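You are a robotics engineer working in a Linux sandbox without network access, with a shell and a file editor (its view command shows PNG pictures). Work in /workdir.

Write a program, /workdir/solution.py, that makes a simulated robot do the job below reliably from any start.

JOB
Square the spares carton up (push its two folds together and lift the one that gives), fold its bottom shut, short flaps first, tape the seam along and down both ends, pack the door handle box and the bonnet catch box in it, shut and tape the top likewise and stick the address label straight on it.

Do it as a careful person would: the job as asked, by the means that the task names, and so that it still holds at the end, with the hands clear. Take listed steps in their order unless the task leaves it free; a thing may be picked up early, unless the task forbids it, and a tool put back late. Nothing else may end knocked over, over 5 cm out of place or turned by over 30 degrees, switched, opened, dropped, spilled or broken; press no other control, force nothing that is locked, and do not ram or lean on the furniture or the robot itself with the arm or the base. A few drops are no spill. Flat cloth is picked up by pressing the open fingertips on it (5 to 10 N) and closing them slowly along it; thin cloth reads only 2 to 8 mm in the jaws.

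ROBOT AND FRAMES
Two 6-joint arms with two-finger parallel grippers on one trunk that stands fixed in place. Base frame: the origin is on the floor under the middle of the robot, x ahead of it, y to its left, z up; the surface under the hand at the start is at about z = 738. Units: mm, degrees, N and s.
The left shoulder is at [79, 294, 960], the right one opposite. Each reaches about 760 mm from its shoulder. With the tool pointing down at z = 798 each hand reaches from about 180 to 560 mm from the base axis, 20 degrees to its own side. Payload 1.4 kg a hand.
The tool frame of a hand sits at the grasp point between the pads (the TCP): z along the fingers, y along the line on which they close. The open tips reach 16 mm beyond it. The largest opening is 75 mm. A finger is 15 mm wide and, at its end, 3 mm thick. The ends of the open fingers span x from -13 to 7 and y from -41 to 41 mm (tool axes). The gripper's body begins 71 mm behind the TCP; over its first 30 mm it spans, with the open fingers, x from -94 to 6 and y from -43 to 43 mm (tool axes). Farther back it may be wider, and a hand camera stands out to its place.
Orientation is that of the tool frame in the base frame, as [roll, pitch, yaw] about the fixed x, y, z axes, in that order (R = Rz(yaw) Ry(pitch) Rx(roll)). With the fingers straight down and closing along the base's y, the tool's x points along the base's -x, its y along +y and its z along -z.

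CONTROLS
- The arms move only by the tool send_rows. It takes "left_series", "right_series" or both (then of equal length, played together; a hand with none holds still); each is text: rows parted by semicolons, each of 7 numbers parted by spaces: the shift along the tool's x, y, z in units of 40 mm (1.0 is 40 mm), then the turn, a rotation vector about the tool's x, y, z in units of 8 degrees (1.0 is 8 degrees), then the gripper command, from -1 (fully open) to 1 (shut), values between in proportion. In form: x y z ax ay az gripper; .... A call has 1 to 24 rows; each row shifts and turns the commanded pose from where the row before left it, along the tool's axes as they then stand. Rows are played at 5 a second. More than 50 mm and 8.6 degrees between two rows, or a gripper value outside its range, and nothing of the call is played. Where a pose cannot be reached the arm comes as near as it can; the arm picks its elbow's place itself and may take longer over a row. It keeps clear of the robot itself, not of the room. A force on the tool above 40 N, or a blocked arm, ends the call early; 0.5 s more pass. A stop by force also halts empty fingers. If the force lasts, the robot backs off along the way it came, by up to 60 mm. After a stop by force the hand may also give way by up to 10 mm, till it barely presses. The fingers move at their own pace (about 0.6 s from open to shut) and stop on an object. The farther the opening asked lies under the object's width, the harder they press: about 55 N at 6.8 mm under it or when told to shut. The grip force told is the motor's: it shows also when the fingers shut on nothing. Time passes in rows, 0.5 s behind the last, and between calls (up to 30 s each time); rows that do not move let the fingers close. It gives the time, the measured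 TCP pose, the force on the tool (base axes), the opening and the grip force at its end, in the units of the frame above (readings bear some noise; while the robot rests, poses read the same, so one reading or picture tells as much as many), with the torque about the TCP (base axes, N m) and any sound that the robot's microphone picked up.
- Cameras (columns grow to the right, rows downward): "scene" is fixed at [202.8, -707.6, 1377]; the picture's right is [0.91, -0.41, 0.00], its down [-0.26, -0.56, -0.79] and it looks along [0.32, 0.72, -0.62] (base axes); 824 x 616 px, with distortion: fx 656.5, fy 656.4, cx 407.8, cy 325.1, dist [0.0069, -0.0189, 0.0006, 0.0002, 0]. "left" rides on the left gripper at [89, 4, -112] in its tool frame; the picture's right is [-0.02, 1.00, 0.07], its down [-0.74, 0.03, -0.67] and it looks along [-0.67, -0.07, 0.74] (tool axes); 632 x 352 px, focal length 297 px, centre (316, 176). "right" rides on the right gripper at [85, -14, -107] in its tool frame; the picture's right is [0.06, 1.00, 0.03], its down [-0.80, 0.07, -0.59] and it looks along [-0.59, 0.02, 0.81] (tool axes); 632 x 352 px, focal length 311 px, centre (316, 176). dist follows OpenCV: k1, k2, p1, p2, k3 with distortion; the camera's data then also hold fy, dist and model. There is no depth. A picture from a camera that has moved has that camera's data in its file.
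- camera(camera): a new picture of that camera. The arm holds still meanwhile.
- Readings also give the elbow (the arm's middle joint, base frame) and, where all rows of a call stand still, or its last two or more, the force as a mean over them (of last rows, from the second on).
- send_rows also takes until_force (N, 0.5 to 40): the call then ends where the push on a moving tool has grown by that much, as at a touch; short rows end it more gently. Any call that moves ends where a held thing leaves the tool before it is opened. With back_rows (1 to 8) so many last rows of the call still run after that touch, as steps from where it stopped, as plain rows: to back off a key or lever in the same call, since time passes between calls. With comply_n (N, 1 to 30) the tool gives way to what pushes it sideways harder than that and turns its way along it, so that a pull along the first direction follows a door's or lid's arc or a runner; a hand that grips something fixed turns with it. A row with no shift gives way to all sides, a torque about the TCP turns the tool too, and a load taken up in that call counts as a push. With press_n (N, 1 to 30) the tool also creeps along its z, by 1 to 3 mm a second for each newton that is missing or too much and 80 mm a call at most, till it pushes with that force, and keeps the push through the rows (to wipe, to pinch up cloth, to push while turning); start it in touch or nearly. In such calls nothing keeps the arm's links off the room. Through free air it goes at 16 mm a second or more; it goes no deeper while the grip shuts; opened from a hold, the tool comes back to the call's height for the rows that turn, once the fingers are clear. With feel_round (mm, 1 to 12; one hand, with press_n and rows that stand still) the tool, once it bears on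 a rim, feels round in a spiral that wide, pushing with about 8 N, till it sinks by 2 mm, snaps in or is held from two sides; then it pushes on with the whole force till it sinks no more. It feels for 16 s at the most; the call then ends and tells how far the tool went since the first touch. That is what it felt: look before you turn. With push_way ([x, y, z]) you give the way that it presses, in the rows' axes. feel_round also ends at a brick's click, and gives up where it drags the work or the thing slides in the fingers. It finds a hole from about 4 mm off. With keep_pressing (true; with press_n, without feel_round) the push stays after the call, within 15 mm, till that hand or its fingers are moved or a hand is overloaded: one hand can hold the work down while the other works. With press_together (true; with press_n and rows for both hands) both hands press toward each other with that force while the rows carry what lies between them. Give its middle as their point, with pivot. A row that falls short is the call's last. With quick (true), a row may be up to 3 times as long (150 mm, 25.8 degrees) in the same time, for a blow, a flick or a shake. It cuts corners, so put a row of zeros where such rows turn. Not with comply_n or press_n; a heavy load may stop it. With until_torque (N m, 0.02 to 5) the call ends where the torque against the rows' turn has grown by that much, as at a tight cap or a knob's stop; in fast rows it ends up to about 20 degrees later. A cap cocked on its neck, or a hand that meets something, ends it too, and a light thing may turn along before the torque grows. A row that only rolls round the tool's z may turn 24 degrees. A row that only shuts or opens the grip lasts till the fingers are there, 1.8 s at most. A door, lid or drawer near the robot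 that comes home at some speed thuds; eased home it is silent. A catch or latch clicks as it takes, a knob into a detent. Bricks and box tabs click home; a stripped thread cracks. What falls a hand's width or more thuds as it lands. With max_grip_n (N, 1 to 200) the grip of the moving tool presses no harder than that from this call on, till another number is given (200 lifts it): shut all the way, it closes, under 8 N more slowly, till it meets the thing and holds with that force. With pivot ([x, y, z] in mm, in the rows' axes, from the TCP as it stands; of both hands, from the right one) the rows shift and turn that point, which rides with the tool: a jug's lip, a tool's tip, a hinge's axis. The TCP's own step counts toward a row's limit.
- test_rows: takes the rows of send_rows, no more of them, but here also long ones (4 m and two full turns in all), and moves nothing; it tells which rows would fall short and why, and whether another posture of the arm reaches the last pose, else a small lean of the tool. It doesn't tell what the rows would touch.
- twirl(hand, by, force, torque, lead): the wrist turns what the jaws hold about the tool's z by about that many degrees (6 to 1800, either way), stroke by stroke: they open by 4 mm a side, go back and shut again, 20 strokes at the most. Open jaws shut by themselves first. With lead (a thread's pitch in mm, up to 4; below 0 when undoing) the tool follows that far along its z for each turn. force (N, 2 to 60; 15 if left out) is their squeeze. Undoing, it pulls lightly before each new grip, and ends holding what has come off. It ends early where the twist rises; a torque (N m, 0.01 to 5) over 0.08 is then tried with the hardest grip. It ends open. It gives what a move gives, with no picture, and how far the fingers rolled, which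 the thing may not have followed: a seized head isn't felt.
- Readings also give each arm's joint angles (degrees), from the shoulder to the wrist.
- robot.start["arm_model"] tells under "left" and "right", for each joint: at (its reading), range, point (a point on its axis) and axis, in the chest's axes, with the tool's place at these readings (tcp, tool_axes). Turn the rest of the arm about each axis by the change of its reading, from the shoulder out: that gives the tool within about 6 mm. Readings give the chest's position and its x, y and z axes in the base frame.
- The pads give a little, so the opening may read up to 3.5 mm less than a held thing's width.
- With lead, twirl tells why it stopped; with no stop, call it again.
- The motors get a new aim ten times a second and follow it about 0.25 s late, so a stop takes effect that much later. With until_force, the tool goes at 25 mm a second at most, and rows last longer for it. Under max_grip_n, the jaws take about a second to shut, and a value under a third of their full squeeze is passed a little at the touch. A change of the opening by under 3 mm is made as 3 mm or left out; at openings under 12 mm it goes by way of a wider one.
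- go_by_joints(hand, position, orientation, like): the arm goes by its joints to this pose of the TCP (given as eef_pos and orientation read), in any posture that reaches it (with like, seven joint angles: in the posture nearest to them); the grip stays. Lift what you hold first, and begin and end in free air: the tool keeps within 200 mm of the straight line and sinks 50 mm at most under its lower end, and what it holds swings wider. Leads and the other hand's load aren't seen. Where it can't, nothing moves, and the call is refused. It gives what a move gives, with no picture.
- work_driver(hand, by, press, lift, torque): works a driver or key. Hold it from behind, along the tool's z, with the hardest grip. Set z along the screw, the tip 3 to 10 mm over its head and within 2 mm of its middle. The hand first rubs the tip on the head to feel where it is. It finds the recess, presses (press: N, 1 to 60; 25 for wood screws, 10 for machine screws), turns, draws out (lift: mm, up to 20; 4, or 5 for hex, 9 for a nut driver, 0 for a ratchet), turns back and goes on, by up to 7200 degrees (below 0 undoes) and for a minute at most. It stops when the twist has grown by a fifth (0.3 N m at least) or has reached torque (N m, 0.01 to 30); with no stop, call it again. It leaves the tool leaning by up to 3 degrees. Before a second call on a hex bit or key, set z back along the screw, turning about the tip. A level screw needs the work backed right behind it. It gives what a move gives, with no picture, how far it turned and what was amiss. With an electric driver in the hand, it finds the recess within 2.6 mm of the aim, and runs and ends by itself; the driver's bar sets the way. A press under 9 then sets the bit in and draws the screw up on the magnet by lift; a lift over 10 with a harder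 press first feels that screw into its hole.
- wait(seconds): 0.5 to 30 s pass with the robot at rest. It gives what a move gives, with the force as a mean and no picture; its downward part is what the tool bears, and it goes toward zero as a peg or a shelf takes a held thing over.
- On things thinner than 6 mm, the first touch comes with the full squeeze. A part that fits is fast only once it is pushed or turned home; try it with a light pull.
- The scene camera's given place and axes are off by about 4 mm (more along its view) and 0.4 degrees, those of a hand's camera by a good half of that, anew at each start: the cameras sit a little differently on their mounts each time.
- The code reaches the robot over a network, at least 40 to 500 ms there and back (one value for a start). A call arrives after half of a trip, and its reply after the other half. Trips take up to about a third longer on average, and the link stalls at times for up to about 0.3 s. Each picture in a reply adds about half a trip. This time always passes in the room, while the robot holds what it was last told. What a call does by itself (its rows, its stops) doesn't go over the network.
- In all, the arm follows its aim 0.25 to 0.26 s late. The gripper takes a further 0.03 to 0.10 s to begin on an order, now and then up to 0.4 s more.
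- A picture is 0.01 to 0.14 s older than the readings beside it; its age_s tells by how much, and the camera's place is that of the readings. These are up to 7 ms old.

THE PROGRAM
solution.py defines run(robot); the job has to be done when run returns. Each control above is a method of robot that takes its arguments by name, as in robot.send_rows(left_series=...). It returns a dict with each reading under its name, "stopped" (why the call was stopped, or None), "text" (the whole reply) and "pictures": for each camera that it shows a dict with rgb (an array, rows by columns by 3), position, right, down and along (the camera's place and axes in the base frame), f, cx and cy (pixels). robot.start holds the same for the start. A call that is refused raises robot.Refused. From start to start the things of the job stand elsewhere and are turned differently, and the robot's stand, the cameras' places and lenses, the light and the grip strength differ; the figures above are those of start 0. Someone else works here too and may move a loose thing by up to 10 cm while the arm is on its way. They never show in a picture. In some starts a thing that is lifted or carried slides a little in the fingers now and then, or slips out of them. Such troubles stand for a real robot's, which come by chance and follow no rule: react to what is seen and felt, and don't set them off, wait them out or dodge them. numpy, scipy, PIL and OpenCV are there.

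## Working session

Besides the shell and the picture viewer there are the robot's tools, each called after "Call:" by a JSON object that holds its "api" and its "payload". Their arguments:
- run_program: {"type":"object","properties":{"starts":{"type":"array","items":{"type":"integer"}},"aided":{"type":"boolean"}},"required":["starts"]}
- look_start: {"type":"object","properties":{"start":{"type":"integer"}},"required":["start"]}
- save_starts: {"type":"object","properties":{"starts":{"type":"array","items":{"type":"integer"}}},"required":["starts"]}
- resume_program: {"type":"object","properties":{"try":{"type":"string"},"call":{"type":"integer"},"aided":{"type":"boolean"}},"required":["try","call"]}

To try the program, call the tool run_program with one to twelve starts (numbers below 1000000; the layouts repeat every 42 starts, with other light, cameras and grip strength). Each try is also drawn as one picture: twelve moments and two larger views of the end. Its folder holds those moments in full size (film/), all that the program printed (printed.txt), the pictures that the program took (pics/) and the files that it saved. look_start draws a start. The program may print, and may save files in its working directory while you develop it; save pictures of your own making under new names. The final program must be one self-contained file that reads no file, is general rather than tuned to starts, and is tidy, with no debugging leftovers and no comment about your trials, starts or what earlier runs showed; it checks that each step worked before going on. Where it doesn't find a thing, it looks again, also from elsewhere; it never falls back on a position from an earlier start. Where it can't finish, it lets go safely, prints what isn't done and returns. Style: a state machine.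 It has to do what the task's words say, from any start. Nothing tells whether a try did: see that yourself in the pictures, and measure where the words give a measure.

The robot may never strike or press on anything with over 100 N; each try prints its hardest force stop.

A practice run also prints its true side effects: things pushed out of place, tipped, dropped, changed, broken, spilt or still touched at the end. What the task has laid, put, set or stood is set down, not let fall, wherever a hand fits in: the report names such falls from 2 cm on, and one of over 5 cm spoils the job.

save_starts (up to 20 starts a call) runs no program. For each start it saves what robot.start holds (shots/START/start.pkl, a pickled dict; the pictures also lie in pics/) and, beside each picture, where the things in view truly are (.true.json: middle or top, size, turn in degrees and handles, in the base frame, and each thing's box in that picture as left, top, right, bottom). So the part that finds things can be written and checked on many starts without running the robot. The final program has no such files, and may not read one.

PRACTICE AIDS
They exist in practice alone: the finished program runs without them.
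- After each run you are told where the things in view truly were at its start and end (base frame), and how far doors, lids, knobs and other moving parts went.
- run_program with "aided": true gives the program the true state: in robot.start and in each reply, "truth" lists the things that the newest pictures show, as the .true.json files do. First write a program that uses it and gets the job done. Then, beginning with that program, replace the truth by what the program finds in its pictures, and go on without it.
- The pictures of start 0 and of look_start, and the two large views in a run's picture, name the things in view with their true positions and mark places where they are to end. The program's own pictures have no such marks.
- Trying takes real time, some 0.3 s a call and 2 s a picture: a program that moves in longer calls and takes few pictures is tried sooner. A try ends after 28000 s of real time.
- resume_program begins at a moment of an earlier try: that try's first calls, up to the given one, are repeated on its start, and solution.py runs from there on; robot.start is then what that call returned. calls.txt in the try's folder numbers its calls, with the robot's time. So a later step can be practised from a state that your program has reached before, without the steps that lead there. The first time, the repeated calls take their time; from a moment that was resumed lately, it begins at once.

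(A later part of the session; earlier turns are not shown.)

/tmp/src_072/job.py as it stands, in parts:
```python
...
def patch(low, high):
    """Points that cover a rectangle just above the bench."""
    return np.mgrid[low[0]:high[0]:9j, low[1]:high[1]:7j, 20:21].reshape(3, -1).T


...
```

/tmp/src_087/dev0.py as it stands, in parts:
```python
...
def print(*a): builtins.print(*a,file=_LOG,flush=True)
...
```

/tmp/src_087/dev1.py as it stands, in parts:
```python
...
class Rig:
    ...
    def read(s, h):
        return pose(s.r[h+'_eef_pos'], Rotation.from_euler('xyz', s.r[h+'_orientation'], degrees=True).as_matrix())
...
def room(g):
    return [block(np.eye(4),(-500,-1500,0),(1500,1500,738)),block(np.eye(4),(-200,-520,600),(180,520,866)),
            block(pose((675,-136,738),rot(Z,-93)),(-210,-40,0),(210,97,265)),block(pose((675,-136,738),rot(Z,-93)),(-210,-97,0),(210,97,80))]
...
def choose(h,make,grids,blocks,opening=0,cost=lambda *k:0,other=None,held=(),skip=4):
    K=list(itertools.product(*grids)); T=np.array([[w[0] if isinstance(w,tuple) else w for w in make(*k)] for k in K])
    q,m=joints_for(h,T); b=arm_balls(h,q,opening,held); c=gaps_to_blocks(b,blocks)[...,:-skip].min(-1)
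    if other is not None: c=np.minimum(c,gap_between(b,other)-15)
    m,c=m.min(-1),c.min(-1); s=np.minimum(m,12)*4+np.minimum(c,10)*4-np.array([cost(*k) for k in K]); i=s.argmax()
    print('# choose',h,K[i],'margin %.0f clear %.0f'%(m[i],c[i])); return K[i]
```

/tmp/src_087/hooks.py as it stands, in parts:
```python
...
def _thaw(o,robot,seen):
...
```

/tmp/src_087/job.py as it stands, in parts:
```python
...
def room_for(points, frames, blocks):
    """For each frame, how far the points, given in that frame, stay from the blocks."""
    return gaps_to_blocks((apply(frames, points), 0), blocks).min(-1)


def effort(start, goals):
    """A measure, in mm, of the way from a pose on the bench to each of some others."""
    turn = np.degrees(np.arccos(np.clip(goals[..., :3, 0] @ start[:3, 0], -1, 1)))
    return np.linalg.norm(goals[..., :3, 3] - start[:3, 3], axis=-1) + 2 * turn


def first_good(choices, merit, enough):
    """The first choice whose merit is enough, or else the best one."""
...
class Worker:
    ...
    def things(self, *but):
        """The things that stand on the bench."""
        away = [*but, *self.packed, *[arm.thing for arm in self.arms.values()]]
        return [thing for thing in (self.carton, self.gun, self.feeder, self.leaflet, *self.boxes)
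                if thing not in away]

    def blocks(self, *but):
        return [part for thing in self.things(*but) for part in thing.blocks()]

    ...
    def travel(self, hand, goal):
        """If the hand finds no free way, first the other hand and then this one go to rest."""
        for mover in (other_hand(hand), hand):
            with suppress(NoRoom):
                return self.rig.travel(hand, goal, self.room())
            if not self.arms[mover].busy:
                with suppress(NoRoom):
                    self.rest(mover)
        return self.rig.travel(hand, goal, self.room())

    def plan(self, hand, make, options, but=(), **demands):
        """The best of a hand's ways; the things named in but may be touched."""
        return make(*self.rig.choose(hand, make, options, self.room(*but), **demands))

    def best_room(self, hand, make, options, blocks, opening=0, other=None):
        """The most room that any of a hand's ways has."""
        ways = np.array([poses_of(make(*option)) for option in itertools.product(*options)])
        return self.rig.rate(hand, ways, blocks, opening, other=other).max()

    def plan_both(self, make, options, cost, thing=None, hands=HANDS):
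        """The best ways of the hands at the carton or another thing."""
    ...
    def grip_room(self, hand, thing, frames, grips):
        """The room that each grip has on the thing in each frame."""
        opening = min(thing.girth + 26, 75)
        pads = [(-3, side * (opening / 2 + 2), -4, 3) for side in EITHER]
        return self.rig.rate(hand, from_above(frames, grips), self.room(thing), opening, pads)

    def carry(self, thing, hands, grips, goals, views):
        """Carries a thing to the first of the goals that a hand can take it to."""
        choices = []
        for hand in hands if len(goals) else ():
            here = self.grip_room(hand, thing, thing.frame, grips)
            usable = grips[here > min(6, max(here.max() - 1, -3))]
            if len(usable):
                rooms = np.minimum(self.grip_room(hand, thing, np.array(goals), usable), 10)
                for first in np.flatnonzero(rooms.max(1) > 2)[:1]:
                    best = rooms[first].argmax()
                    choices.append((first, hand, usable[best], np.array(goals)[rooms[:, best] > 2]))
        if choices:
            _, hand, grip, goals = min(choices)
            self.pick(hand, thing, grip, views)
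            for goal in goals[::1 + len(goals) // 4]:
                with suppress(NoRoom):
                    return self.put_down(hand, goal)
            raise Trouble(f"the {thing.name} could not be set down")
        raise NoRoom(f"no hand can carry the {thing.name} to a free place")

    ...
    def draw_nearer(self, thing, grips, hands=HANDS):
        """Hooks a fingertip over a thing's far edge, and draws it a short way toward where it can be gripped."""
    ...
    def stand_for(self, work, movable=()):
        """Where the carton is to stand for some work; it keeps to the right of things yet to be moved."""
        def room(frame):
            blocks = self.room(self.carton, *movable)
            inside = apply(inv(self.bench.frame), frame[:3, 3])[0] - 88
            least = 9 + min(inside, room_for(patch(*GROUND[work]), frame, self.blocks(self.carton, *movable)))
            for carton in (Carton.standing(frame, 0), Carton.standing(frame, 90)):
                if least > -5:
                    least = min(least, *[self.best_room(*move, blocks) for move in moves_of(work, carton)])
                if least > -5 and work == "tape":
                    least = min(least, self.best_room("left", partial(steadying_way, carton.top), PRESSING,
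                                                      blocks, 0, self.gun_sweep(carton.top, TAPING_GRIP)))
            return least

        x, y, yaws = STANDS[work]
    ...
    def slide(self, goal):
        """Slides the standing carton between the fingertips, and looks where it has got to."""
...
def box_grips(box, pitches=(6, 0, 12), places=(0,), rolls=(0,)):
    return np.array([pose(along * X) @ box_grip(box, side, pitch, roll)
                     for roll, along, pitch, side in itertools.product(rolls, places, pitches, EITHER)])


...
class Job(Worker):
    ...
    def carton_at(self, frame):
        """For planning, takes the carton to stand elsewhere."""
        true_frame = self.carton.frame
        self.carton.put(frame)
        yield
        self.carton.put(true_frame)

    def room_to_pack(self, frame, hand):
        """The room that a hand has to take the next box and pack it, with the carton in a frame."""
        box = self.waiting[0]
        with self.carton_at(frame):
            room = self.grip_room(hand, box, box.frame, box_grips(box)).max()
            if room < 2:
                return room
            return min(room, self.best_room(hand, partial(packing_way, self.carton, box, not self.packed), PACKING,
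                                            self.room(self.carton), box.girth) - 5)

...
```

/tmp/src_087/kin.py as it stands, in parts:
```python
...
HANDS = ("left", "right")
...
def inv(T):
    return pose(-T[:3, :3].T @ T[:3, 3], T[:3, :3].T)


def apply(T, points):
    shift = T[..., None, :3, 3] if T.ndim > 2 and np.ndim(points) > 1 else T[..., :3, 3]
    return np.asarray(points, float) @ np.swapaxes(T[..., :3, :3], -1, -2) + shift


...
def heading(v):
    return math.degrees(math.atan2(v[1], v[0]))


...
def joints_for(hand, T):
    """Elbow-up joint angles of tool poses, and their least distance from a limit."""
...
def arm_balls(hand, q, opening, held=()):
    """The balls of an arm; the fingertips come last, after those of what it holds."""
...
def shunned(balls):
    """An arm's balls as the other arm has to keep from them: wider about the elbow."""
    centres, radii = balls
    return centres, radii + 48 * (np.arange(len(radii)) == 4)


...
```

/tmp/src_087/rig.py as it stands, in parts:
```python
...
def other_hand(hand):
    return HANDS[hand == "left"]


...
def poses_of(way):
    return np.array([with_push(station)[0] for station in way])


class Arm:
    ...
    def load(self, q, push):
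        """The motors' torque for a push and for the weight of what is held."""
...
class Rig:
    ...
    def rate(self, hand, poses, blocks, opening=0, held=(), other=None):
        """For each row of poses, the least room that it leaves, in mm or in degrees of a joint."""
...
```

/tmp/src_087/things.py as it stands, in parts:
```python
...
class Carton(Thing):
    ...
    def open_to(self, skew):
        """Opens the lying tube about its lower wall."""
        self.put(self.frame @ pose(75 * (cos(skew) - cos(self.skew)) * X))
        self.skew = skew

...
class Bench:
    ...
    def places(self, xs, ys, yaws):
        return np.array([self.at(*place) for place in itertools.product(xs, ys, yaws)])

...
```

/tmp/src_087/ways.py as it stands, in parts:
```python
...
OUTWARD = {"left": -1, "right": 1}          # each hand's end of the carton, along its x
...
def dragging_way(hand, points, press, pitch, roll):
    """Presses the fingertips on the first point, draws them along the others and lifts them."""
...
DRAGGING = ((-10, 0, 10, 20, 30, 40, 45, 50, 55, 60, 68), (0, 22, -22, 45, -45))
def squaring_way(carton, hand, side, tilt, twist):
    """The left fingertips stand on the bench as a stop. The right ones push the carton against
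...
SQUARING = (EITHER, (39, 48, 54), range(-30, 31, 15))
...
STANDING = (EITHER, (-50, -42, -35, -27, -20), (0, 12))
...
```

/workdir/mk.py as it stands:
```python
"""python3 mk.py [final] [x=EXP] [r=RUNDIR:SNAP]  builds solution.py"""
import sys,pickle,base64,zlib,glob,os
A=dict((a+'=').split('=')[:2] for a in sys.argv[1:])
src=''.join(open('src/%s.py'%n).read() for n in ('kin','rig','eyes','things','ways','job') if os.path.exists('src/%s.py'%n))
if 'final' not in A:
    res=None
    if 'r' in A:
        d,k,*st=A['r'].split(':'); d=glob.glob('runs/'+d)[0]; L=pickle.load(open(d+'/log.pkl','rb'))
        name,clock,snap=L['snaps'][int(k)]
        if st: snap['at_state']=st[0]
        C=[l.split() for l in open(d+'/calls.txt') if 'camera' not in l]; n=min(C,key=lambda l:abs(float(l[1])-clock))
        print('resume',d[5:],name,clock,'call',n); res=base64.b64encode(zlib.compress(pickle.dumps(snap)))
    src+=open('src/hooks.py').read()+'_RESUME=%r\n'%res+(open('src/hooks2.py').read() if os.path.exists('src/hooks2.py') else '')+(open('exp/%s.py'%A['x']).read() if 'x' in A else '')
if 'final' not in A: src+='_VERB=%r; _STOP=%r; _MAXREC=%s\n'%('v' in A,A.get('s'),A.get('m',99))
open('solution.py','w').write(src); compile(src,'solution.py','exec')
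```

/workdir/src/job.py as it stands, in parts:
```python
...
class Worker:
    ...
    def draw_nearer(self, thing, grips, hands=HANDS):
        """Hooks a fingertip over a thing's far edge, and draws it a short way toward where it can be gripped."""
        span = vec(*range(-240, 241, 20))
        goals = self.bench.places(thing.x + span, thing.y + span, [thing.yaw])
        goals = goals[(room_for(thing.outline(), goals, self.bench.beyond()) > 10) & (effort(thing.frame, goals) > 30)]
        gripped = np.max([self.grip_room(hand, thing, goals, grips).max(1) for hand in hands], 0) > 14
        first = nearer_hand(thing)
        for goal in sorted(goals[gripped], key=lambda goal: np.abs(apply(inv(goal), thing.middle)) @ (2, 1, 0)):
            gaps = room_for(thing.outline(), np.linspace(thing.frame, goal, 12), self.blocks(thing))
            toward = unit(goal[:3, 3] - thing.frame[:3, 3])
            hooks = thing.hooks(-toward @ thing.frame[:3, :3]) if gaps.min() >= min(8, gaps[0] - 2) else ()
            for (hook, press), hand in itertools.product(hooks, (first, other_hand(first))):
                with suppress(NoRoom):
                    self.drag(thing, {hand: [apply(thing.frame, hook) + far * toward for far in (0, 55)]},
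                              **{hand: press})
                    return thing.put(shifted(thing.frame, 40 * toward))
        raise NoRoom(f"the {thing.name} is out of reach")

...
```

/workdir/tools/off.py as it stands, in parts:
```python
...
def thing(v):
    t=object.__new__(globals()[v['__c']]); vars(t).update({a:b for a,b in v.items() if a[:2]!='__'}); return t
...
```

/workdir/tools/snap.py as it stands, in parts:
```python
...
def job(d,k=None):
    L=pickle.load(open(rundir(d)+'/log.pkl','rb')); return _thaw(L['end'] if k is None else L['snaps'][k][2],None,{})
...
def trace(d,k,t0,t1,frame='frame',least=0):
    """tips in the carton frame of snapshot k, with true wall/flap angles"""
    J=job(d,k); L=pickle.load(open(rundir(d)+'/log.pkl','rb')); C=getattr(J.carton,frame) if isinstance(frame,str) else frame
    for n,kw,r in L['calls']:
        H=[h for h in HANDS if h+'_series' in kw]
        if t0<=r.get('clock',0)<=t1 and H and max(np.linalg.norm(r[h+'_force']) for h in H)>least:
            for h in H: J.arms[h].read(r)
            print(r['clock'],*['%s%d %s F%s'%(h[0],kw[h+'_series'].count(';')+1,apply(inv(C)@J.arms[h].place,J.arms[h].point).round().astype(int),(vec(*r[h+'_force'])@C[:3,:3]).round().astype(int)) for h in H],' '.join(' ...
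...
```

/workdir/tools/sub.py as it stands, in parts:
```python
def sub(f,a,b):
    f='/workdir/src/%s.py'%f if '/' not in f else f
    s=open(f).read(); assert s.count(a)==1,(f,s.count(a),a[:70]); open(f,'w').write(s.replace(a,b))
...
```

```bash
cd /workdir && grep -v "NOT FOUND lie" runs/087_start220/out.txt | sed -n 12,62p | cut -c1-150; sed -n '/    def square(self)/,/    def fold_short/p' src/job.py; sed -n '/^def squaring_way/,/^STANDING/p' src/ways.py
```

```text
4 lay_out t291 cpu51
  see carton #59 (326 -98 161) err [-5  2  0] -0.5 skew 2/2 rblf 0/nan 0/0 0/0 0/0 0.99
  see carton #62 (331 -71 -150) err [-5  1  0] -0.5 skew 2/2 rblf 0/nan 0/0 0/0 0/0 0.99
5 lay_out t341 cpu68
  see carton #65 (332 -71 -149) err [-5  1  0] -0.3 skew 2/2 rblf 0/nan 0/0 0/0 0/0 0.99
  see carton #68 (379 -114 -101) err [-5  0  0] -0.7 skew 2/2 rblf 0/nan 0/0 0/0 0/-0 0.98
6 lay_out t400 cpu91
  see carton #71 (379 -114 -101) err [-4  0  0] -0.6 skew 2/2 rblf 0/nan 0/0 0/0 0/-0 0.98
7 square t422 cpu105
square: stopped in row 18 (right hand): the force on the tool passed its limit at 40 N (the readings are from after the stop); the commanded pose is n
8 recover t434 cpu106
  see carton #74 (380 -113 -101) err [-4  1  0] -0.5 skew 2/2 rblf 0/nan 0/0 0/0 0/-0 0.98
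9 lay_out t452 cpu106
  see carton #77 (380 -114 -101) err [-4  1  0] -0.5 skew 2/2 rblf 0/nan 0/0 0/0 0/-0 0.98
10 square t473 cpu120
square: the fold did not give
11 recover t498 cpu121
  see carton #80 (379 -83 -103) err [-3  0  0] -0.9 skew 2/2 rblf 0/nan 0/0 0/0 0/0 0.98
12 lay_out t517 cpu122
  see carton #83 (379 -82 -103) err [-3  1  0] -0.9 skew 2/2 rblf 0/nan 0/0 0/0 0/0 0.98
  see carton #86 (377 -85 -90) err [-4  1  0] -1.0 skew 2/2 rblf 0/nan 0/0 0/0 0/0 0.98
13 lay_out t581 cpu152
  see carton #89 (377 -86 -90) err [-4  0  0] -1.0 skew 2/2 rblf 0/nan 0/0 0/0 0/0 0.98
14 square t600 cpu166
  see carton #92 (328 25 -111) err [0 2 1] -0.6 skew 92/92 rblf 0/0 0/0 0/0 0/1 0.99
15 stand_up t660 cpu167
stand_up: the left hand has no room for that
16 recover t662 cpu168
  see carton #95 (328 25 -111) err [0 1 1] -0.7 skew 92/92 rblf 0/0 0/0 0/0 0/1 0.99
  see carton #95 (286 37 -106) err [-42  14  49] 4.3 skew 84/92 rblf 93/0 3/0 99/0 99/1 0.81
17 stand_up t685 cpu177
stand_up: the left hand has no room for that
18 recover t687 cpu177
  see carton #98 (326 25 -111) err [-2  1  1] -0.7 skew 92/92 rblf 0/0 0/0 0/0 0/1 0.99
  see carton #98 (285 39 -108) err [-43  16  49] 2.4 skew 87/92 rblf 75/0 -18/0 111/0 102/1 0.78
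19 stand_up t710 cpu186
stand_up: the left hand has no room for that
20 recover t711 cpu186
  see carton #101 (327 25 -111) err [-1  2  1] -0.7 skew 92/92 rblf 0/0 0/0 0/0 0/1 0.99
  see carton #101 (324 27 -139) err [-4  4 49] -28.7 skew 109/92 rblf 96/0 105/0 96/0 108/1 0.95
21 stand_up t727 cpu191
stand_up: the left hand has no room for that
22 recover t729 cpu191
  see carton #104 (326 25 -111) err [-1  1  1] -0.8 skew 92/92 rblf 0/0 0/0 0/0 0/1 0.99
  see carton #104 (288 36 -106) err [-39  12  49] 3.8 skew 85/92 rblf 96/0 3/0 105/0 99/1 0.81
23 stand_up t750 cpu199
stand_up: the left hand has no room for that
24 recover t752 cpu199
  see carton #107 (328 24 -111) err [0 1 1] -0.9 skew 92/92 rblf 0/0 0/0 0/0 0/1 0.99
  see carton #107 (325 22 -141) err [-3 -1 49] -30.9 skew 112/92 rblf 84/0 105/0 99/0 6/1 0.90
25 stand_up t770 cpu204
    def square(self):
        """Pushes the folds together, lifts the one that gives and folds it well past square."""
        carton = self.carton
        ways = self.plan_both(
            partial(squaring_way, carton), SQUARING, lambda hand, side, tilt, twist:
            abs(tilt - (48 if hand == "left" else 39)) + abs(twist + 15 * OUTWARD[hand]) / 5)
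        self.begin(ways, right=10)
        self.along(ways, 1, 2, 6)
        self.along(ways, 2, 5, 3)
        self.along(ways, 5, 10)
        tips = [apply(arm.place, TIP) for arm in self.arms.values()]
        if carton.skew < 20 and not 312 < math.dist(*tips) < 348:
            self.rig.follow(8, 5, **{hand: [way[5][0], way[0]] for hand, way in ways.items()})
            raise Trouble("the fold did not give")
        self.along(ways, 10, OVERFOLDED)
        self.rig.wait(10)
        self.along(ways, OVERFOLDED, None, 10)
        carton.open_to(85.0)
        self.locate(carton)
        if carton.skew < 72:
            raise Trouble("the carton did not stay square")
        self.done.add("square the carton")
        return "stand_up"

    def stand_up(self):
        """Stands the lying carton up, with the end that faces the robot uppermost."""
        carton, rig, goal = self.carton, self.rig, self.stand_for("short")
        ways = {"left": self.plan("left", partial(standing_way, carton, goal), STANDING, [carton],
                                  cost=lambda side, lean, turn: (abs(lean + 35) + turn) / 3, opening=40)}
        self.begin(ways, left=60)
        self.along(ways, 1, 2, 12)
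        self.arms["left"].opening = 20
        self.along(ways, 2, 3)
        rig.jaws(left=0)
        if not 1 < self.arms["left"].width < 9:
            raise Trouble("the flap is not in the jaws")
        self.along(ways, 3, -2, 12)
        carton.lying = False
        carton.put(goal)
        rig.jaws(left=60)
        self.along(ways, -2, None, 12)
        self.locate_either_way()
        if carton.lying:
            raise Trouble("the carton does not stand")
        return "pack" if carton.lower else "fold_short"

    def fold_short(self):
def squaring_way(carton, hand, side, tilt, twist):
    """The left fingertips stand on the bench as a stop. The right ones push the carton against
    them, and lead its right fold up and over."""
    flat, out = carton.skew < 20, OUTWARD[hand] * X
    base = carton.frame @ pose(-(75 * cos(carton.skew) + 10) * X)
    turn = rot(Z, -90 * OUTWARD[hand]) @ stance(side, tilt, twist=twist)
    foot = vec(-103, 0, 5)

    def at(angle, squeeze, down=0):
        fold = vec(105 + 150 * cos(angle), 0, 6 + 150 * sin(angle))
        push = unit(fold - foot) * squeeze
        if hand == "left":
            return foot, push - np.interp(angle, (20, 45), (5, 1.5)) * Z
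        return fold, -push - down * Z

    first, down = at(carton.skew - 1, 0, 2 * flat)
    landing = first if hand == "left" else first + 28 * out
    way = [(landing + 40 * Z,), (landing + 2 * Z,), (landing, down), (first, down),
           at(carton.skew - 1, 8 * flat, 3 * flat)]
    for angle, *push in ((6, 8), (9, 16), (20, 16), (30, 11), (45, 6), (60, 4), (75, 3), (90, 3),
                         (100, 2, 1), (110, 1, 2), (112, 0, 3)):
        way.append(at(angle, *push) if angle > carton.skew else way[-1])
    if hand == "left":
        way += [(foot + vec(-30, 0, 15),)] + [(foot + vec(-120, 0, 110),)] * 7
    else:
        way += [at(angle, 0, down) for angle, down in
                ((112, 3), (112, 3), (125, 3), (140, 3), (125, 2), (110, 1), (100, 0))]
        way.append((way[-1][0] + vec(80, 0, 30),))
    return [touch(base, turn, *station) for station in way]


SQUARING = (EITHER, (39, 48, 54), range(-30, 31, 15))
OVERFOLDED = 20                             # so many stations of that way lead to the farthest fold


def flap_grip(x, side, lean, fold=0, depth=50):
    """A hand that holds a flap by its faces, in the frame of the hinge."""
    return pose(R=rot(X, fold)) @ pose((x, CARD / 2, depth), stance(side, 0, lean))


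def standing_way(carton, goal, side, lean, turn):
    """The lying tube is taken by its upper bottom flap and stood on its top flaps."""
    hinge, upright = carton.walls()["back"][0], goal @ level(0, 0, carton.waist, turn)
    enter = carton.hinge("back") @ pose(flap_grip(-15, side, lean, -8)[:3, 3], stance(side, 25, lean))
    way = [shifted(blend(carton.tube, upright, t), goal[:3, :3] @ (0, -near, up)) @ hinge
           @ flap_grip(-15, side, lean, -bend)
           for t, near, up, bend in ((0, 0, 0, 25), (.15, 0, 25, 25), (.3, 0, 42, 25), (.5, 8, 52, 15),
                                     (.75, 16, 50, 11), (1, 24, 34, 7), (1, 16, 12, 4), (1, 0, 0, 0))]
    out = way[-1] @ pose(-55 * Z)
    return [enter @ pose(-60 * Z), enter, *way, out, shifted(out @ pose(-30 * Z), 12 * Z)]


STANDING = (EITHER, (-50, -42, -35, -27, -20), (0, 12))
```

View /workdir/runs/087_start220/film.png

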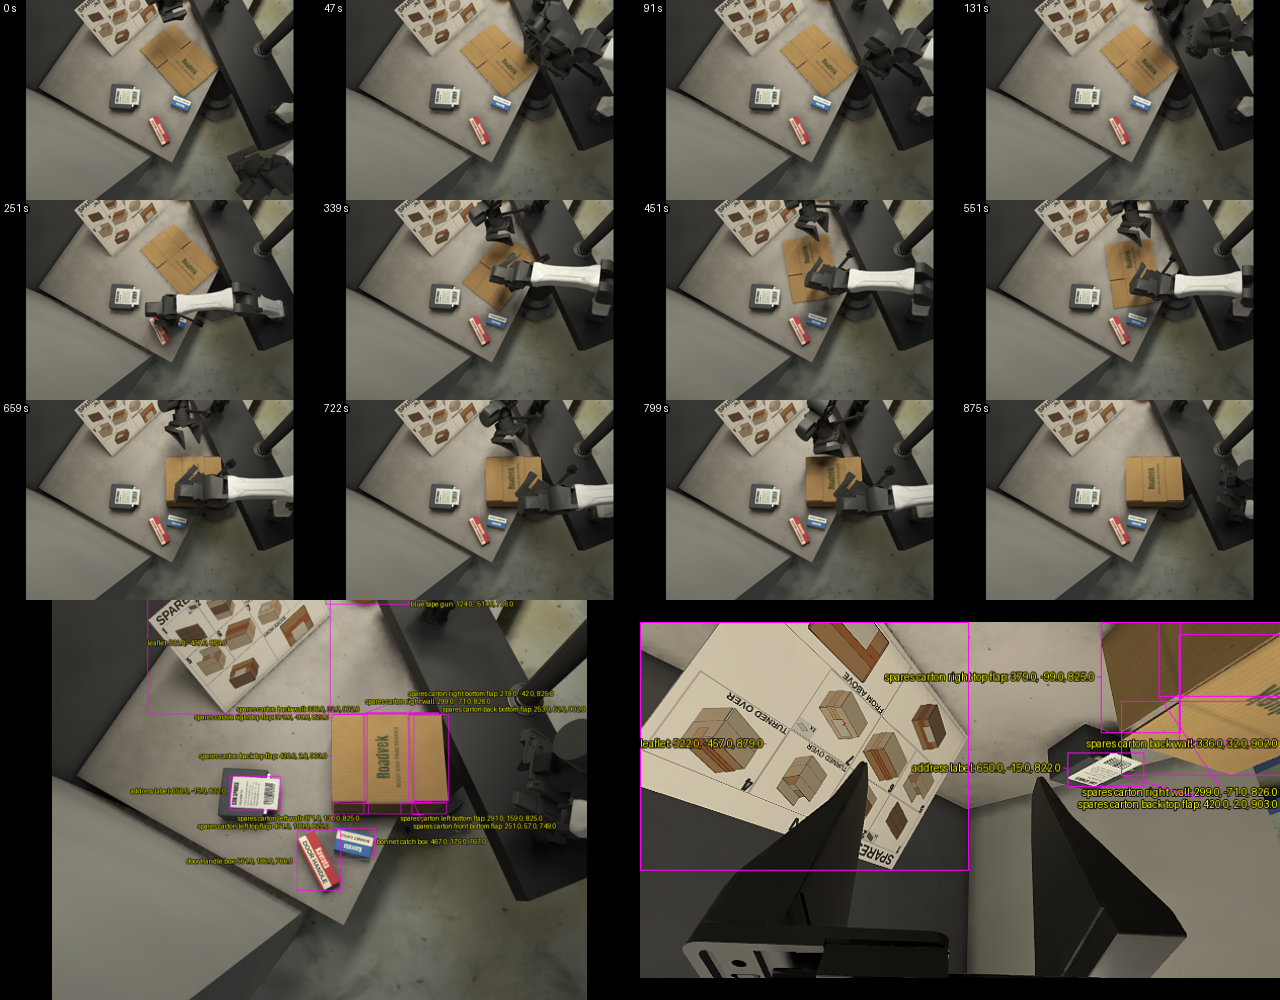

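```bash
cd /workdir && sed -n '/^def sliding_way/,/^SLIDING/p' src/ways.py; cat > /tmp/a.py <<'EOF'
exec(open('/workdir/tools/snap.py').read())
d='087_start220$'
for k,t0,t1 in ((7,422,436),(10,473,498),(14,600,640)):
    J=job(d,k); c=J.carton; other=None
    for hand in HANDS:
        o=J.rig.choose(hand,partial(squaring_way,c,hand),SQUARING,J.room(c),cost=lambda side,tilt,twist: abs(tilt - (48 if hand == "left" else 39)) + abs(twist + 15 * OUTWARD[hand]) / 5,other=other); print(hand,o)
        other=shunned(arm_balls(hand, joints_for(hand, poses_of(squaring_way(c,hand,*o)))[0], 0))
    trace(d,k,t0,t1,least=2)
EOF
python3 /tmp/a.py | cut -c1-150
```

```text
def sliding_way(carton, goal, hand, *option):
    at = partial(clamp, hand, turn=stance(*option), across=0, height=carton.middle[2] - carton.z + 20)
    return [at(carton.frame, gap=25), at(carton.frame), at(carton.frame, squeeze=7),
            at(goal, squeeze=7), at(goal), at(goal, gap=25)]


SLIDING = (EITHER, (22, 35, 45), (-45, -35, -25, -15, 15, 25, 35, 45))
left (-1, 39, 15)
right (1, 39, -30)
left (-1, 39, 15)
right (1, 39, -30)
485.0 l24 [-187   -1    8] F[-1  0  4] r24 [178   3   7] F[ 9 -2  8]   
487.5 l9 [-170   -6   10] F[-3  1  3] r9 [159 -13   9] F[5 0 1]   
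left (-1, 39, -30)
right (1, 39, -30)
613.2 l24 [-188    1    2] F[-3 -3  4] r24 [179   3   6] F[ 6 -2  3]   
615.4 l8 [-187    2    2] F[-8 -2  3] r8 [178   2   6] F[10 -1  2]   
619.8 l18 [-189    4    4] F[-6 -1  4] r18 [126   4 114] F[ 5 -1  2] lw49  
625.3 l24 [-201    5    6] F[0 2 0] r24 [-21 -16 126] F[ 1 -1  2] lw128 lt4  
632.6 l6 [-316   -2  110] F[-3  0  0] r6 [-83   4 107] F[ 8 -3 11] lw135 lt3  
```

```bash
cd /workdir && sed -n '/^def clamp/,/^def sliding_way/p' src/ways.py | head -30; sed -n '/^class Carton/,/^class /p' src/things.py | head -120; cat > /tmp/a.py <<'EOF'
exec(open('/workdir/tools/snap.py').read())
out=[]
for d in sorted(glob.glob('/workdir/runs/08[057]*')):
    S=pickle.load(open(d+'/log.pkl','rb'))['snaps']
    n=0
    for k,s in enumerate(S[:-1]):
        if s[0]=='square':
            n+=1
            if S[k+1][0]=='stand_up':
                a=_thaw(s[2],None,{}).carton; b=_thaw(S[k+1][2],None,{}).carton; a.open_to(b.skew); D=inv(a.frame)@b.frame
                out.append('%s n%d %d,%d,%d'%(d[-3:],n,*D[:2,3],heading(D[:3,0])))
print(' | '.join(out))
EOF
python3 /tmp/a.py
```

```text
def clamp(hand, frame, turn, across, height, gap=0, squeeze=0):
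    """The station of a hand's tips on its end wall of a carton that stands in the frame."""
    end = OUTWARD[hand]
    return touch(frame, rot(Z, -90 * end) @ turn, (end * (111 + gap), across, height),
                 (-end * squeeze, 0, 0.04 * squeeze))


def clamping_cost(hand, side, tilt, lean):
    """The tips are to touch by one corner only, and the hand's flank is to stay off the wall."""
    return abs(abs(lean) - 28) + tilt / 10 + 2 * max(22 - tilt - side * lean, 0)


CLAMPING = (EITHER, (35, 45, 55), (-35, -25, -15, 15, 25, 35))


def sliding_way(carton, goal, hand, *option):
class Carton(Thing):
    """A tube of 210 by 150 mm inside, with x along its length. Lying, its top points along y.
    Standing, each side names the angle by which its upper flap is folded in."""

    name, size, sure = "carton", (364, 254, 14), 0.2

    def __init__(self):
        super().__init__()
        self.lying, self.skew, self.lower = True, 2.0, 0
        self.right = self.back = self.left = self.front = 0.0

    @classmethod
    def standing(cls, frame, lower):
        carton = cls()
        carton.lying, carton.skew, carton.lower = False, 90.0, lower
        carton.put(frame)
        return carton

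    @property
    def tube(self):
        """The frame in the middle of the tube, with z toward the end that is worked on."""
        if self.lying:
            return self.frame @ pose(Z * (CARD + 75 * sin(self.skew)), rot(X, 90))
        return self.frame @ pose(Z * self.waist)

    @property
    def waist(self):
        """The height of its middle when it stands: on its bottom, or on its open flaps."""
        return 54.5 if self.lower else 127

    @property
    def middle(self):
        return self.tube[:3, 3]

    @property
    def top(self):
        return self.tube @ pose(54 * Z)

    def walls(self):
        """For each side, in the tube's frame: the hinge of its flap (x along it, y outward,
        z up), half its length and half its height."""
        across, out = vec(cos(self.skew), sin(self.skew), 0), vec(sin(self.skew), -cos(self.skew), 0)
        places = [(105 * X, out, 75, 46.7), (75 * across, Y, 105, 50.6)]
        places += [(-middle, -outward, *sizes) for middle, outward, *sizes in places]
        return {side: (level(*middle[:2], height, heading(outward) - 90), length, height)
                for side, (middle, outward, length, height) in zip(SIDES, places)}

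    def hinge(self, side):
        return self.tube @ self.walls()[side][0]

    def panels(self, tube):
        """The blocks of the upper flap, the wall and the lower flap of each side."""
        panels = []
        for side, (hinge, length, height) in self.walls().items():
            hinge, flap = tube @ hinge, ((2.5 - length, 0, 0), (length - 2.5, CARD, FLAP))
            under = pose(-2 * height * Z, rot(Y, 180) @ rot(X, self.lower))
            panels += [block(hinge @ pose(R=rot(X, getattr(self, side))), *flap),
                       block(hinge, (-length, 0, -2 * height), (length, CARD, 0)),
                       block(hinge @ under, *flap)]
        return panels

    def blocks(self):
        return super().blocks() if self.skew < 20 else self.panels(self.tube)

    def parts(self):
        return [(apply(frame, CUBE * half), "card")
                for frame, half in self.panels(inv(self.frame) @ self.tube)]

    def guesses(self):
        guesses = [copy.copy(self), copy.copy(self)]
        guesses[1].lying = not self.lying
        return guesses[:1 if self.skew < 20 else 2]

    def sketch(self):
        if self.skew < 20:
            return [(slab((-180, -126, 0), (180, 126, 10)), "card"),
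                    (slab((25, -6, 12), (125, 20, 12)), "ink")]
        return [(slab((-108, -78, 0), (108, 78, 100)), "card")]

    def edge_support(self, views, side):
        """How well the pictures show the edges of a flap where other panels do not hide them."""
        panels = self.blocks()
        frame, half = panels.pop(3 * SIDES.index(side))
        ends = [((-1, 1), (1, 1), 16), ((-1, -.4), (-1, 1), 5), ((1, -.4), (1, 1), 5)]
        rim = [np.linspace((a[0], y, a[1]), (b[0], y, b[1]), n) for a, b, n in ends for y in (-1, 1)]
        points = apply(frame, np.vstack(rim) * half)
        along = np.vstack([np.gradient(line, axis=0) for line in rim]) @ frame[:3, :3].T
        frames, halves = np.array([inv(f) for f, _ in panels]), np.array([[h] for _, h in panels])
        total = 0
        for view in views:
            start = apply(frames, points)
            sight = apply(frames, view.place[None, :3, 3]) - start + 1e-9
            near, far = np.sort([(-halves - start) / sight, (halves - start) / sight], 0)
            hidden = np.any(np.maximum(near.max(-1), 0.01) < far.min(-1), 0)
            x, y = unit(view.pixels(points + along) - view.pixels(points) + 1e-9).T
            across, down = view.sample(view.slopes, points[None])[0].T
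            edge = np.clip((np.abs(across * y - down * x) - np.abs(across * x + down * y)) / 0.07, 0, 1)
            total += (edge - 0.25) @ (view.sample(view.free, points[None])[0] * ~hidden)
        return total

    def read_flaps(self, views):
        """Fits the flaps one by one, once from where they are taken to be and once from upright."""
        def merit(side, angle):
            setattr(self, side, angle)
            return self.support(views)[0] / 60 + self.edge_support(views, side)

        readings = []
        for _ in range(2):
            for side in SIDES:
                setattr(self, side, max(np.arange(-18.0, 115, 3), key=partial(merit, side)))
            edges = sum(self.edge_support(views, side) for side in SIDES)
            readings.append((self.support(views)[0] / 60 + edges, [getattr(self, side) for side in SIDES]))
            self.set_flaps(0.0, self.lower)
        vars(self).update(zip(SIDES, max(readings)[1]))

    def set_flaps(self, upper, lower):
        vars(self).update(dict.fromkeys(SIDES, upper), lower=lower)

    def contains(self, thing):
        return np.all(np.abs(apply(inv(self.frame), thing.middle)[:2]) < (105, 75))
127 n1 -31,40,12 | 137 n1 -20,2,-4 | 138 n1 -16,0,4 | 139 n1 -14,2,0 | 142 n1 -2,-12,-8 | 147 n1 -13,-3,0 | 150 n1 -12,0,-2 | 152 n1 -14,-2,0 | 158 n1 -13,1,1 | 160 n1 -11,-7,0 | 164 n1 -16,1,-3 | 166 n1 -12,0,-1 | 168 n1 -28,11,-2 | 171 n1 -13,-25,-16 | 173 n1 -13,4,-2 | 174 n1 -17,6,0 | 183 n1 -18,5,0 | 189 n1 -14,5,1 | 190 n1 -14,2,-5 | 192 n1 -11,3,2 | 194 n1 -32,0,-1 | 204 n1 -14,1,-1 | 206 n1 -14,8,-3 | 211 n1 -13,0,0 | 213 n1 -5,-15,-12 | 215 n1 -14,3,0 | 217 n1 -27,42,9 | 220 n3 -33,-48,-21 | 222 n1 -12,0,0 | 224 n1 -23,0,-1 | 231 n1 -11,3,-1 | 233 n1 -18,3,0 | 239 n1 -19,-3,-8 | 243 n1 -29,36,15 | 246 n1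 -22,17,6
```

```bash
cd /workdir && sed -n '/    def free_stands/,/    def room_to_pack/p' src/job.py && cat > /tmp/e.py <<'EOF'
exec(open('/workdir/tools/sub.py').read())
sub('job','''        carton, rig, goal = self.carton, self.rig, self.stand_for("short")
        ways = {"left": self.plan("left", partial(standing_way, carton, goal), STANDING, [carton],
''','''        def room(frame):
            with self.carton_at(frame):
                return self.best_room("left", partial(standing_way, carton, goal), STANDING, self.room(carton), 40)

        carton, rig, goal = self.carton, self.rig, self.stand_for("short")
        if room(carton.frame) < -1:
            frames = self.bench.places(range(360, 500, 20), range(-260, 21, 30), (-100, -90, -80))
            frames = frames[(room_for(patch((-115, -130), (115, 130)), frames, self.blocks(carton)) > 10)
                            & (effort(carton.frame, frames) > 25)]
            self.slide(first_good([*sorted(frames, key=partial(effort, carton.frame)), carton.frame], room, 12))
        ways = {"left": self.plan("left", partial(standing_way, carton, goal), STANDING, [carton],
''')
sub('job','''    def carry(self, thing, hands, grips, goals, views):
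        """Carries a thing to the first of the goals that a hand can take it to."""''','''    def carry(self, thing, hands, grips, goals, views, least=-3):
        """Carries a thing to the first of the goals that a hand can take it to, by a grip with the least room given."""''')
sub('job','max(here.max() - 1, -3))]','max(here.max() - 1, least))]')
sub('job','''            with suppress(NoRoom):
                return self.carry(box, HANDS, grips, goals[np.argsort(effort(box.frame, goals) - 1000 * handy)], views)
            self.draw_nearer(box, grips)
''','''            carry = partial(self.carry, box, HANDS, grips, goals[np.argsort(effort(box.frame, goals) - 1000 * handy)], views)
            with suppress(NoRoom):
                return carry(5)
            try:
                self.draw_nearer(box, grips)
            except NoRoom:
                return carry(-1)
''')
sub('job','''            room = self.grip_room(hand, box, box.frame, box_grips(box)).max()
''','''            room = self.grip_room(hand, box, box.frame, box_grips(box)).max() - 2
''')
EOF
python3 /tmp/e.py; cat > /tmp/a.py <<'EOF'
exec(open('/workdir/tools/snap.py').read())
J=job('087_start217$',20)
box=[b for b in J.things() if 'bonnet' in b.name][0]
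grips = box_grips(box, (0, 8, 15, 22, 30, 45), (0, 18, -18), (0, 12, -12))
def drag(thing,tracks,**p):
    ways = J.plan_both(lambda hand, *option: dragging_way(hand, tracks[hand], p[hand], *option), DRAGGING, dragging_cost, thing, tracks)
    for h in ways: print(h,[apply(inv(J.feeder.frame),t).round() for t in tracks[h]], J.rig.rate(h,np.array([poses_of(ways[h])]),J.room(thing)))
J.drag=drag
for i in range(3):
    J.draw_nearer(box,grips); print([J.grip_room(h,box,box.frame,grips).max() for h in HANDS])
EOF
python3 /tmp/a.py; python3 mk.py s=fold_long "r=087_start220:15"
```

```text
    def free_stands(self, xs, ys, yaws):
        """Those of some places to which the carton can be slid, the nearest first."""
        carton, frames = self.carton, self.bench.places(xs, ys, yaws)
        frames = frames[(room_for(patch((-120, -90), (120, 90)), frames, self.blocks(carton)) > 0)
                        & (room_for(patch((-85, -55), (85, 55)), frames, self.bench.beyond()) > 0)]
        return [frame for frame in sorted(frames, key=partial(effort, carton.frame))
                if self.room_to_slide(frame) > 7]

    @contextmanager
    def carton_at(self, frame):
        """For planning, takes the carton to stand elsewhere."""
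        true_frame = self.carton.frame
        self.carton.put(frame)
        yield
        self.carton.put(true_frame)

    def room_to_pack(self, frame, hand):
left [array([ -6., -76.,  35.]), array([  21., -124.,   35.])] [2.8]
[np.float64(23.54229040742888), np.float64(21.90076977912679)]
left [array([  14., -111.,   35.]), array([  41., -159.,   35.])] [10.1]
[np.float64(30.058561534932835), np.float64(21.596205664281456)]
left [array([  33., -146.,   35.]), array([  60., -194.,   35.])] [29.7]
[np.float64(30.05892340930785), np.float64(23.03246783755531)]
resume 087_start220 stand_up 660.5 call ['377', '660.5', 's', 'wait']
```

```bash
cd /workdir && cat > /tmp/e.py <<'EOF'
exec(open('/workdir/tools/sub.py').read())
sub('job','''            for (hook, press), hand in itertools.product(hooks, (first, other_hand(first))):
''','''            hooks = [hook for hook in hooks if room_for(hook[0][None], thing.frame, self.blocks(thing)) > 12]
            for (hook, press), hand in itertools.product(hooks, (first, other_hand(first))):
''')
EOF
python3 /tmp/e.py; grep -n "def hooks" -A9 src/things.py | tail -12; python3 /tmp/a.py; python3 mk.py s=fold_long "r=087_start220:15"
```

```text
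193-
--
281:    def hooks(self, away):
282-        """Behind the handle's end, the roll, the boss of its hub, or the roller."""
283-        hub, (handle, roller) = vec(26, 7, 55), apply(self.rolled, [(-130, -17, 29), (132, -50, 29)])
284-        return [(handle + (0, 32 * np.sign(away[1]), 13), 2.5)] * bool(abs(away[1]) > 0.6) + [
285-            (hub + 74 * away, 3.5), (hub + 24 * away, 7), (roller + 32 * away + 25 * Z, 3.5)]
286-
287-    def parts(self, roll="some card"):
288-        parts = [(slab((-153, -27, 18), (-33, -7, 42)), "bluish"), (drum(26, 7, 54, 5, 53), roll)]
289-        if self.lie % 180:
290-            parts.append((np.vstack([drum(132, -50, 12, 5, 53), drum(60, 45, 3, 5, 53)]), roll))
left [array([ -47., -137.,   35.]), array([   3., -159.,   35.])] [22.1]
[np.float64(16.229962307679695), np.float64(12.554147788210525)]
left [array([ 101., -114.,   35.]), array([  46., -116.,   35.])] [17.1]
[np.float64(18.038921204709304), np.float64(6.115030390811285)]
left [array([ -50., -155.,   35.]), array([   5., -153.,   35.])] [30.3]
[np.float64(16.230129472734074), np.float64(12.555207930352008)]
resume 087_start220 stand_up 660.5 call ['377', '660.5', 's', 'wait']
```

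Call:
{"api": "resume_program", "payload": {"try": "087_start220", "call": 377, "aided": true}}

```text
start 220: the program ran to its end; ended at 846 s after 90 calls; force stops 1, the hardest at 40 N; side effects: none; picture: runs/088_start220/film.png
truly, at the start (base frame, mm): door handle box middle [561.0, 186.0, 766.0], turned 98.0 degrees; spares carton inside top [402.0, -194.0, 825.0], turned 111.0 degrees; bonnet catch box middle [414.0, 97.0, 767.0], turned -43.0 degrees; address label middle [650.0, -15.0, 822.0], turned -113.0 degrees; spares carton left top flap middle [292.0, -268.0, 755.0], turned to 0.0 degrees (shut 90.0, open 0.0); spares carton left wall middle [371.0, -238.0, 755.0], turned to 2.0 degrees (shut 90.0, open 0.0); spares carton front top flap middle [278.0, -241.0, 749.0], turned to 0.0 degrees (shut 90.0, open 0.0); spares carton left bottom flap middle [451.0, -208.0, 755.0], turned to 0.0 degrees (shut 90.0, open 0.0); spares carton front bottom flap middle [444.0, -179.0, 749.0], turned to 0.0 degrees (shut 90.0, open 0.0); spares carton back top flap middle [225.0, -101.0, 758.0], turned to 0.0 degrees (shut 90.0, open 0.0); spares carton back wall middle [308.0, -70.0, 758.0], turned to 178.0 degrees (shut 90.0, open 0.0); spares carton back bottom flap middle [391.0, -38.0, 758.0], turned to 0.0 degrees (shut 90.0, open 0.0); leaflet middle [522.0, -457.0, 879.0], turned -153.0 degrees; blue tape gun middle [124.0, -514.0, 776.0], turned -16.0 degrees
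truly, at the end (base frame, mm): spares carton middle [301.0, -75.0, 873.0], turned -80.0 degrees; door handle box middle [561.0, 186.0, 766.0], turned 98.0 degrees; spares carton inside top [376.0, -62.0, 918.0], turned -80.0 degrees; bonnet catch box middle [467.0, 175.0, 767.0], turned -34.0 degrees; address label middle [650.0, -15.0, 822.0], turned -113.0 degrees; spares carton front bottom flap middle [300.0, -75.0, 962.0], turned to -1.5 degrees (shut 90.0, open 0.0); spares carton left bottom flap middle [363.0, 3.0, 919.0], turned to 91.6 degrees (shut 90.0, open 0.0); spares carton right bottom flap middle [390.0, -132.0, 920.0], turned to 89.6 degrees (shut 90.0, open 0.0); spares carton back bottom flap middle [456.0, -54.0, 962.0], turned to -4.1 degrees (shut 90.0, open 0.0); spares carton left wall middle [358.0, 40.0, 873.0], turned to 87.4 degrees (shut 90.0, open 0.0); spares carton right wall middle [396.0, -170.0, 873.0], turned to 87.4 degrees (shut 90.0, open 0.0); spares carton back wall middle [453.0, -54.0, 873.0], turned to 92.6 degrees (shut 90.0, open 0.0); spares carton front top flap middle [301.0, -75.0, 784.0], turned to 0.6 degrees (shut 90.0, open 0.0); spares carton right top flap middle [395.0, -169.0, 788.0], turned to 1.3 degrees (shut 90.0, open 0.0); spares carton left top flap middle [358.0, 40.0, 788.0], turned to 1.2 degrees (shut 90.0, open 0.0); spares carton back top flap middle [452.0, -54.0, 784.0], turned to 0.7 degrees (shut 90.0, open 0.0)
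truly, parts that move: spares carton left top flap turns from 90 (shut) to 0 (open) degrees: 0 at the start, 0 to 4.4 on the way, 1.2 at the end; spares carton left wall turns from 90 (shut) to 0 (open) degrees: 2 at the start, 2 to 135 on the way, 87.4 at the end; spares carton front top flap turns from 90 (shut) to 0 (open) degrees: 0 at the start, -0.1 to 2.6 on the way, 0.6 at the end; spares carton left bottom flap turns from 90 (shut) to 0 (open) degrees: 0 at the start, -15.6 to 149.3 on the way, 91.6 at the end; spares carton front bottom flap turns from 90 (shut) to 0 (open) degrees: 0 at the start, -2.1 to 0.9 on the way, -1.5 at the end; spares carton back top flap turns from 90 (shut) to 0 (open) degrees: 0 at the start, -1.3 to 1.1 on the way, 0.7 at the end; spares carton back wall turns from 90 (shut) to 0 (open) degrees: 178 at the start, 45 to 178 on the way, 92.6 at the end; spares carton back bottom flap turns from 90 (shut) to 0 (open) degrees: 0 at the start, -19.3 to 0.5 on the way, -4.1 at the end
```

```bash
cd /workdir && cat runs/088*/out.txt | cut -c1-150 | head -30; python3 mk.py s=fold_short "r=087_start217:17"
```

```text
0 stand_up t662 cpu0
  see carton #3 (361 -20 -90) err [0 1 0] -0.8 skew 89/89 rblf 0/0 0/0 0/0 0/1 0.99
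  see carton #6 (372 -63 -71) err [0 1 1] -0.4 skew 83/83 rblf 0/0 -3/-4 0/0 0/1 0.94
  see carton #6 (402 -63 -79) err [ 31   1 -48] -8.8 skew 88/83 rblf 0/0 0/-4 0/0 0/1 0.45
1 fold_short t730 cpu9
  see carton #9 (378 -70 -83) err [0 1 1] -0.6 skew 83/83 rblf 0/0 -3/-4 0/0 0/1 0.97
  see carton #12 (369 -70 -81) err [-1  0  1] -1.1 skew 87/87 rblf 87/90 -6/-4 93/92 0/-2 0.91
2 fold_long t846 cpu19
Not done: fold the bottom; tape the bottom; pack the door handle box; pack the bonnet catch box; fold the top; tape the top; stick the label on straig
peak MB 171
resume 087_start217 arrange 979.4 call ['521', '979.4', 's', 'wait']
```

```bash
cd /workdir && ls runs | tail -2 && python3 mk.py s=fold_short "r=087_start217:17"
```

```text
087_start246
088_start220
resume 087_start217 arrange 979.4 call ['521', '979.4', 's', 'wait']
```

Call:
{"api": "resume_program", "payload": {"try": "087_start217", "call": 521, "aided": true}}

```text
start 217: the program ran to its end; ended at 1146 s after 85 calls; force stops 0; side effects: none; picture: runs/089_start217/film.png
truly, at the start (base frame, mm): spares carton middle [390.0, -134.0, 739.0], turned -81.0 degrees; door handle box middle [377.0, 122.0, 754.0], turned -61.0 degrees; spares carton inside top [346.0, -141.0, 816.0], turned -81.0 degrees; bonnet catch box middle [521.0, 67.0, 755.0], turned -90.0 degrees; address label middle [630.0, 76.0, 813.0], turned -94.0 degrees; spares carton front bottom flap middle [302.0, -147.0, 739.0], turned to 0.0 degrees (shut 90.0, open 0.0); spares carton back bottom flap middle [325.0, -295.0, 748.0], turned to 0.0 degrees (shut 90.0, open 0.0); spares carton left bottom flap middle [301.0, -117.0, 746.0], turned to 0.0 degrees (shut 90.0, open 0.0); spares carton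 back wall middle [413.0, -282.0, 748.0], turned to 178.0 degrees (shut 90.0, open 0.0); spares carton left wall middle [385.0, -104.0, 746.0], turned to 2.0 degrees (shut 90.0, open 0.0); spares carton right bottom flap middle [333.0, -325.0, 742.0], turned to -0.0 degrees (shut 90.0, open 0.0); spares carton right wall middle [417.0, -312.0, 742.0], turned to 2.0 degrees (shut 90.0, open 0.0); spares carton front top flap middle [478.0, -120.0, 739.0], turned to 0.0 degrees (shut 90.0, open 0.0); spares carton back top flap middle [500.0, -268.0, 748.0], turned to 0.0 degrees (shut 90.0, open 0.0); spares carton left top flap middle [469.0, -91.0, 746.0], turned to 0.0 degrees (shut 90.0, open 0.0); spares carton right top flap middle [501.0, -299.0, 742.0], turned to -0.0 degrees (shut 90.0, open 0.0)
truly, at the end (base frame, mm): spares carton middle [520.0, -219.0, 790.0], turned -76.0 degrees; door handle box middle [484.0, -241.0, 762.0], turned -77.0 degrees; spares carton inside top [445.0, -238.0, 745.0], turned -76.0 degrees; bonnet catch box middle [425.0, -255.0, 763.0], turned 103.0 degrees; address label middle [630.0, 76.0, 813.0], turned -94.0 degrees; spares carton back top flap middle [373.0, -263.0, 879.0], turned to 0.7 degrees (shut 90.0, open 0.0); spares carton left top flap middle [420.0, -137.0, 875.0], turned to -0.4 degrees (shut 90.0, open 0.0); spares carton right top flap middle [472.0, -345.0, 875.0], turned to -0.0 degrees (shut 90.0, open 0.0); spares carton front top flap middle [520.0, -219.0, 879.0], turned to -1.0 degrees (shut 90.0, open 0.0); spares carton back wall middle [372.0, -263.0, 790.0], turned to 92.5 degrees (shut 90.0, open 0.0); spares carton left wall middle [420.0, -137.0, 790.0], turned to 87.5 degrees (shut 90.0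, open 0.0); spares carton right wall middle [472.0, -345.0, 790.0], turned to 87.5 degrees (shut 90.0, open 0.0); spares carton back bottom flap middle [409.0, -253.0, 739.0], turned to 90.2 degrees (shut 90.0, open 0.0); spares carton left bottom flap middle [431.0, -174.0, 743.0], turned to 89.9 degrees (shut 90.0, open 0.0); spares carton right bottom flap middle [461.0, -308.0, 743.0], turned to 89.9 degrees (shut 90.0, open 0.0); spares carton front bottom flap middle [483.0, -229.0, 739.0], turned to 90.2 degrees (shut 90.0, open 0.0)
truly, parts that move: spares carton front bottom flap turns from 90 (shut) to 0 (open) degrees: 0 at the start, -15.4 to 90.3 on the way, 90.2 at the end; spares carton back bottom flap turns from 90 (shut) to 0 (open) degrees: 0 at the start, -17.4 to 90.3 on the way, 90.2 at the end; spares carton left bottom flap turns from 90 (shut) to 0 (open) degrees: 0 at the start, -15.1 to 149.3 on the way, 89.9 at the end; spares carton back wall turns from 90 (shut) to 0 (open) degrees: 178 at the start, 45 to 178 on the way, 92.5 at the end; spares carton left wall turns from 90 (shut) to 0 (open) degrees: 2 at the start, 2 to 135 on the way, 87.5 at the end; spares carton right bottom flap turns from 90 (shut) to 0 (open) degrees: -0 at the start, -0.4 to 144.4 on the way, 89.9 at the end; spares carton right wall turns from 90 (shut) to 0 (open) degrees: 2 at the start, 2 to 135 on the way, 87.5 at the end; spares carton front top flap turns from 90 (shut) to 0 (open) degrees: 0 at the start, -1.9 to 4.1 on the way, -1 at the end
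```

```bash
cd /workdir && cat $(ls -d runs/* | tail -1)/out.txt | cut -c1-150 | head -40
```

```text
0 arrange t981 cpu0
  see carton #3 (437 -230 -76) err [1 2 3] -1.2 skew 93/92 rblf 0/-0 3/1 3/-0 0/1 0.65
  see bonnet #4 (521 85 -73) err [ 1 -1  0] -0.5  0.36
  see bonnet #5 (523 134 -85) err [ 2 -2  0] 0.4  0.33
  see bonnet #6 (522 132 -86) err [ 0 -3  0] 0.1  0.44
1 pack t1082 cpu17
  see bonnet #7 (441 40 -80) err [ 1 -3  0] 0.7  0.34
  see bonnet #8 (439 45 -81) err [-1  2  0] 0.2  0.49
  ! 1121.2 the right forearm leant on something, up to 5 N
  ! 1122.3 the right forearm leant on something, up to 6 N
  ! 1127.3 the right forearm leant on something, up to 4 N
2 check_pack t1128 cpu19
  see carton #11 (437 -229 -76) err [0 2 3] -1.2 skew 94/92 rblf 0/-0 3/-1 3/-0 0/1 0.64
  see bonnet #11 (414 -248 104) err [-2 -2  6] 0.2  0.39
3 fold_short t1146 cpu26
Not done: fold the top; tape the top; stick the label on straight; put the tape gun back
peak MB 227
```

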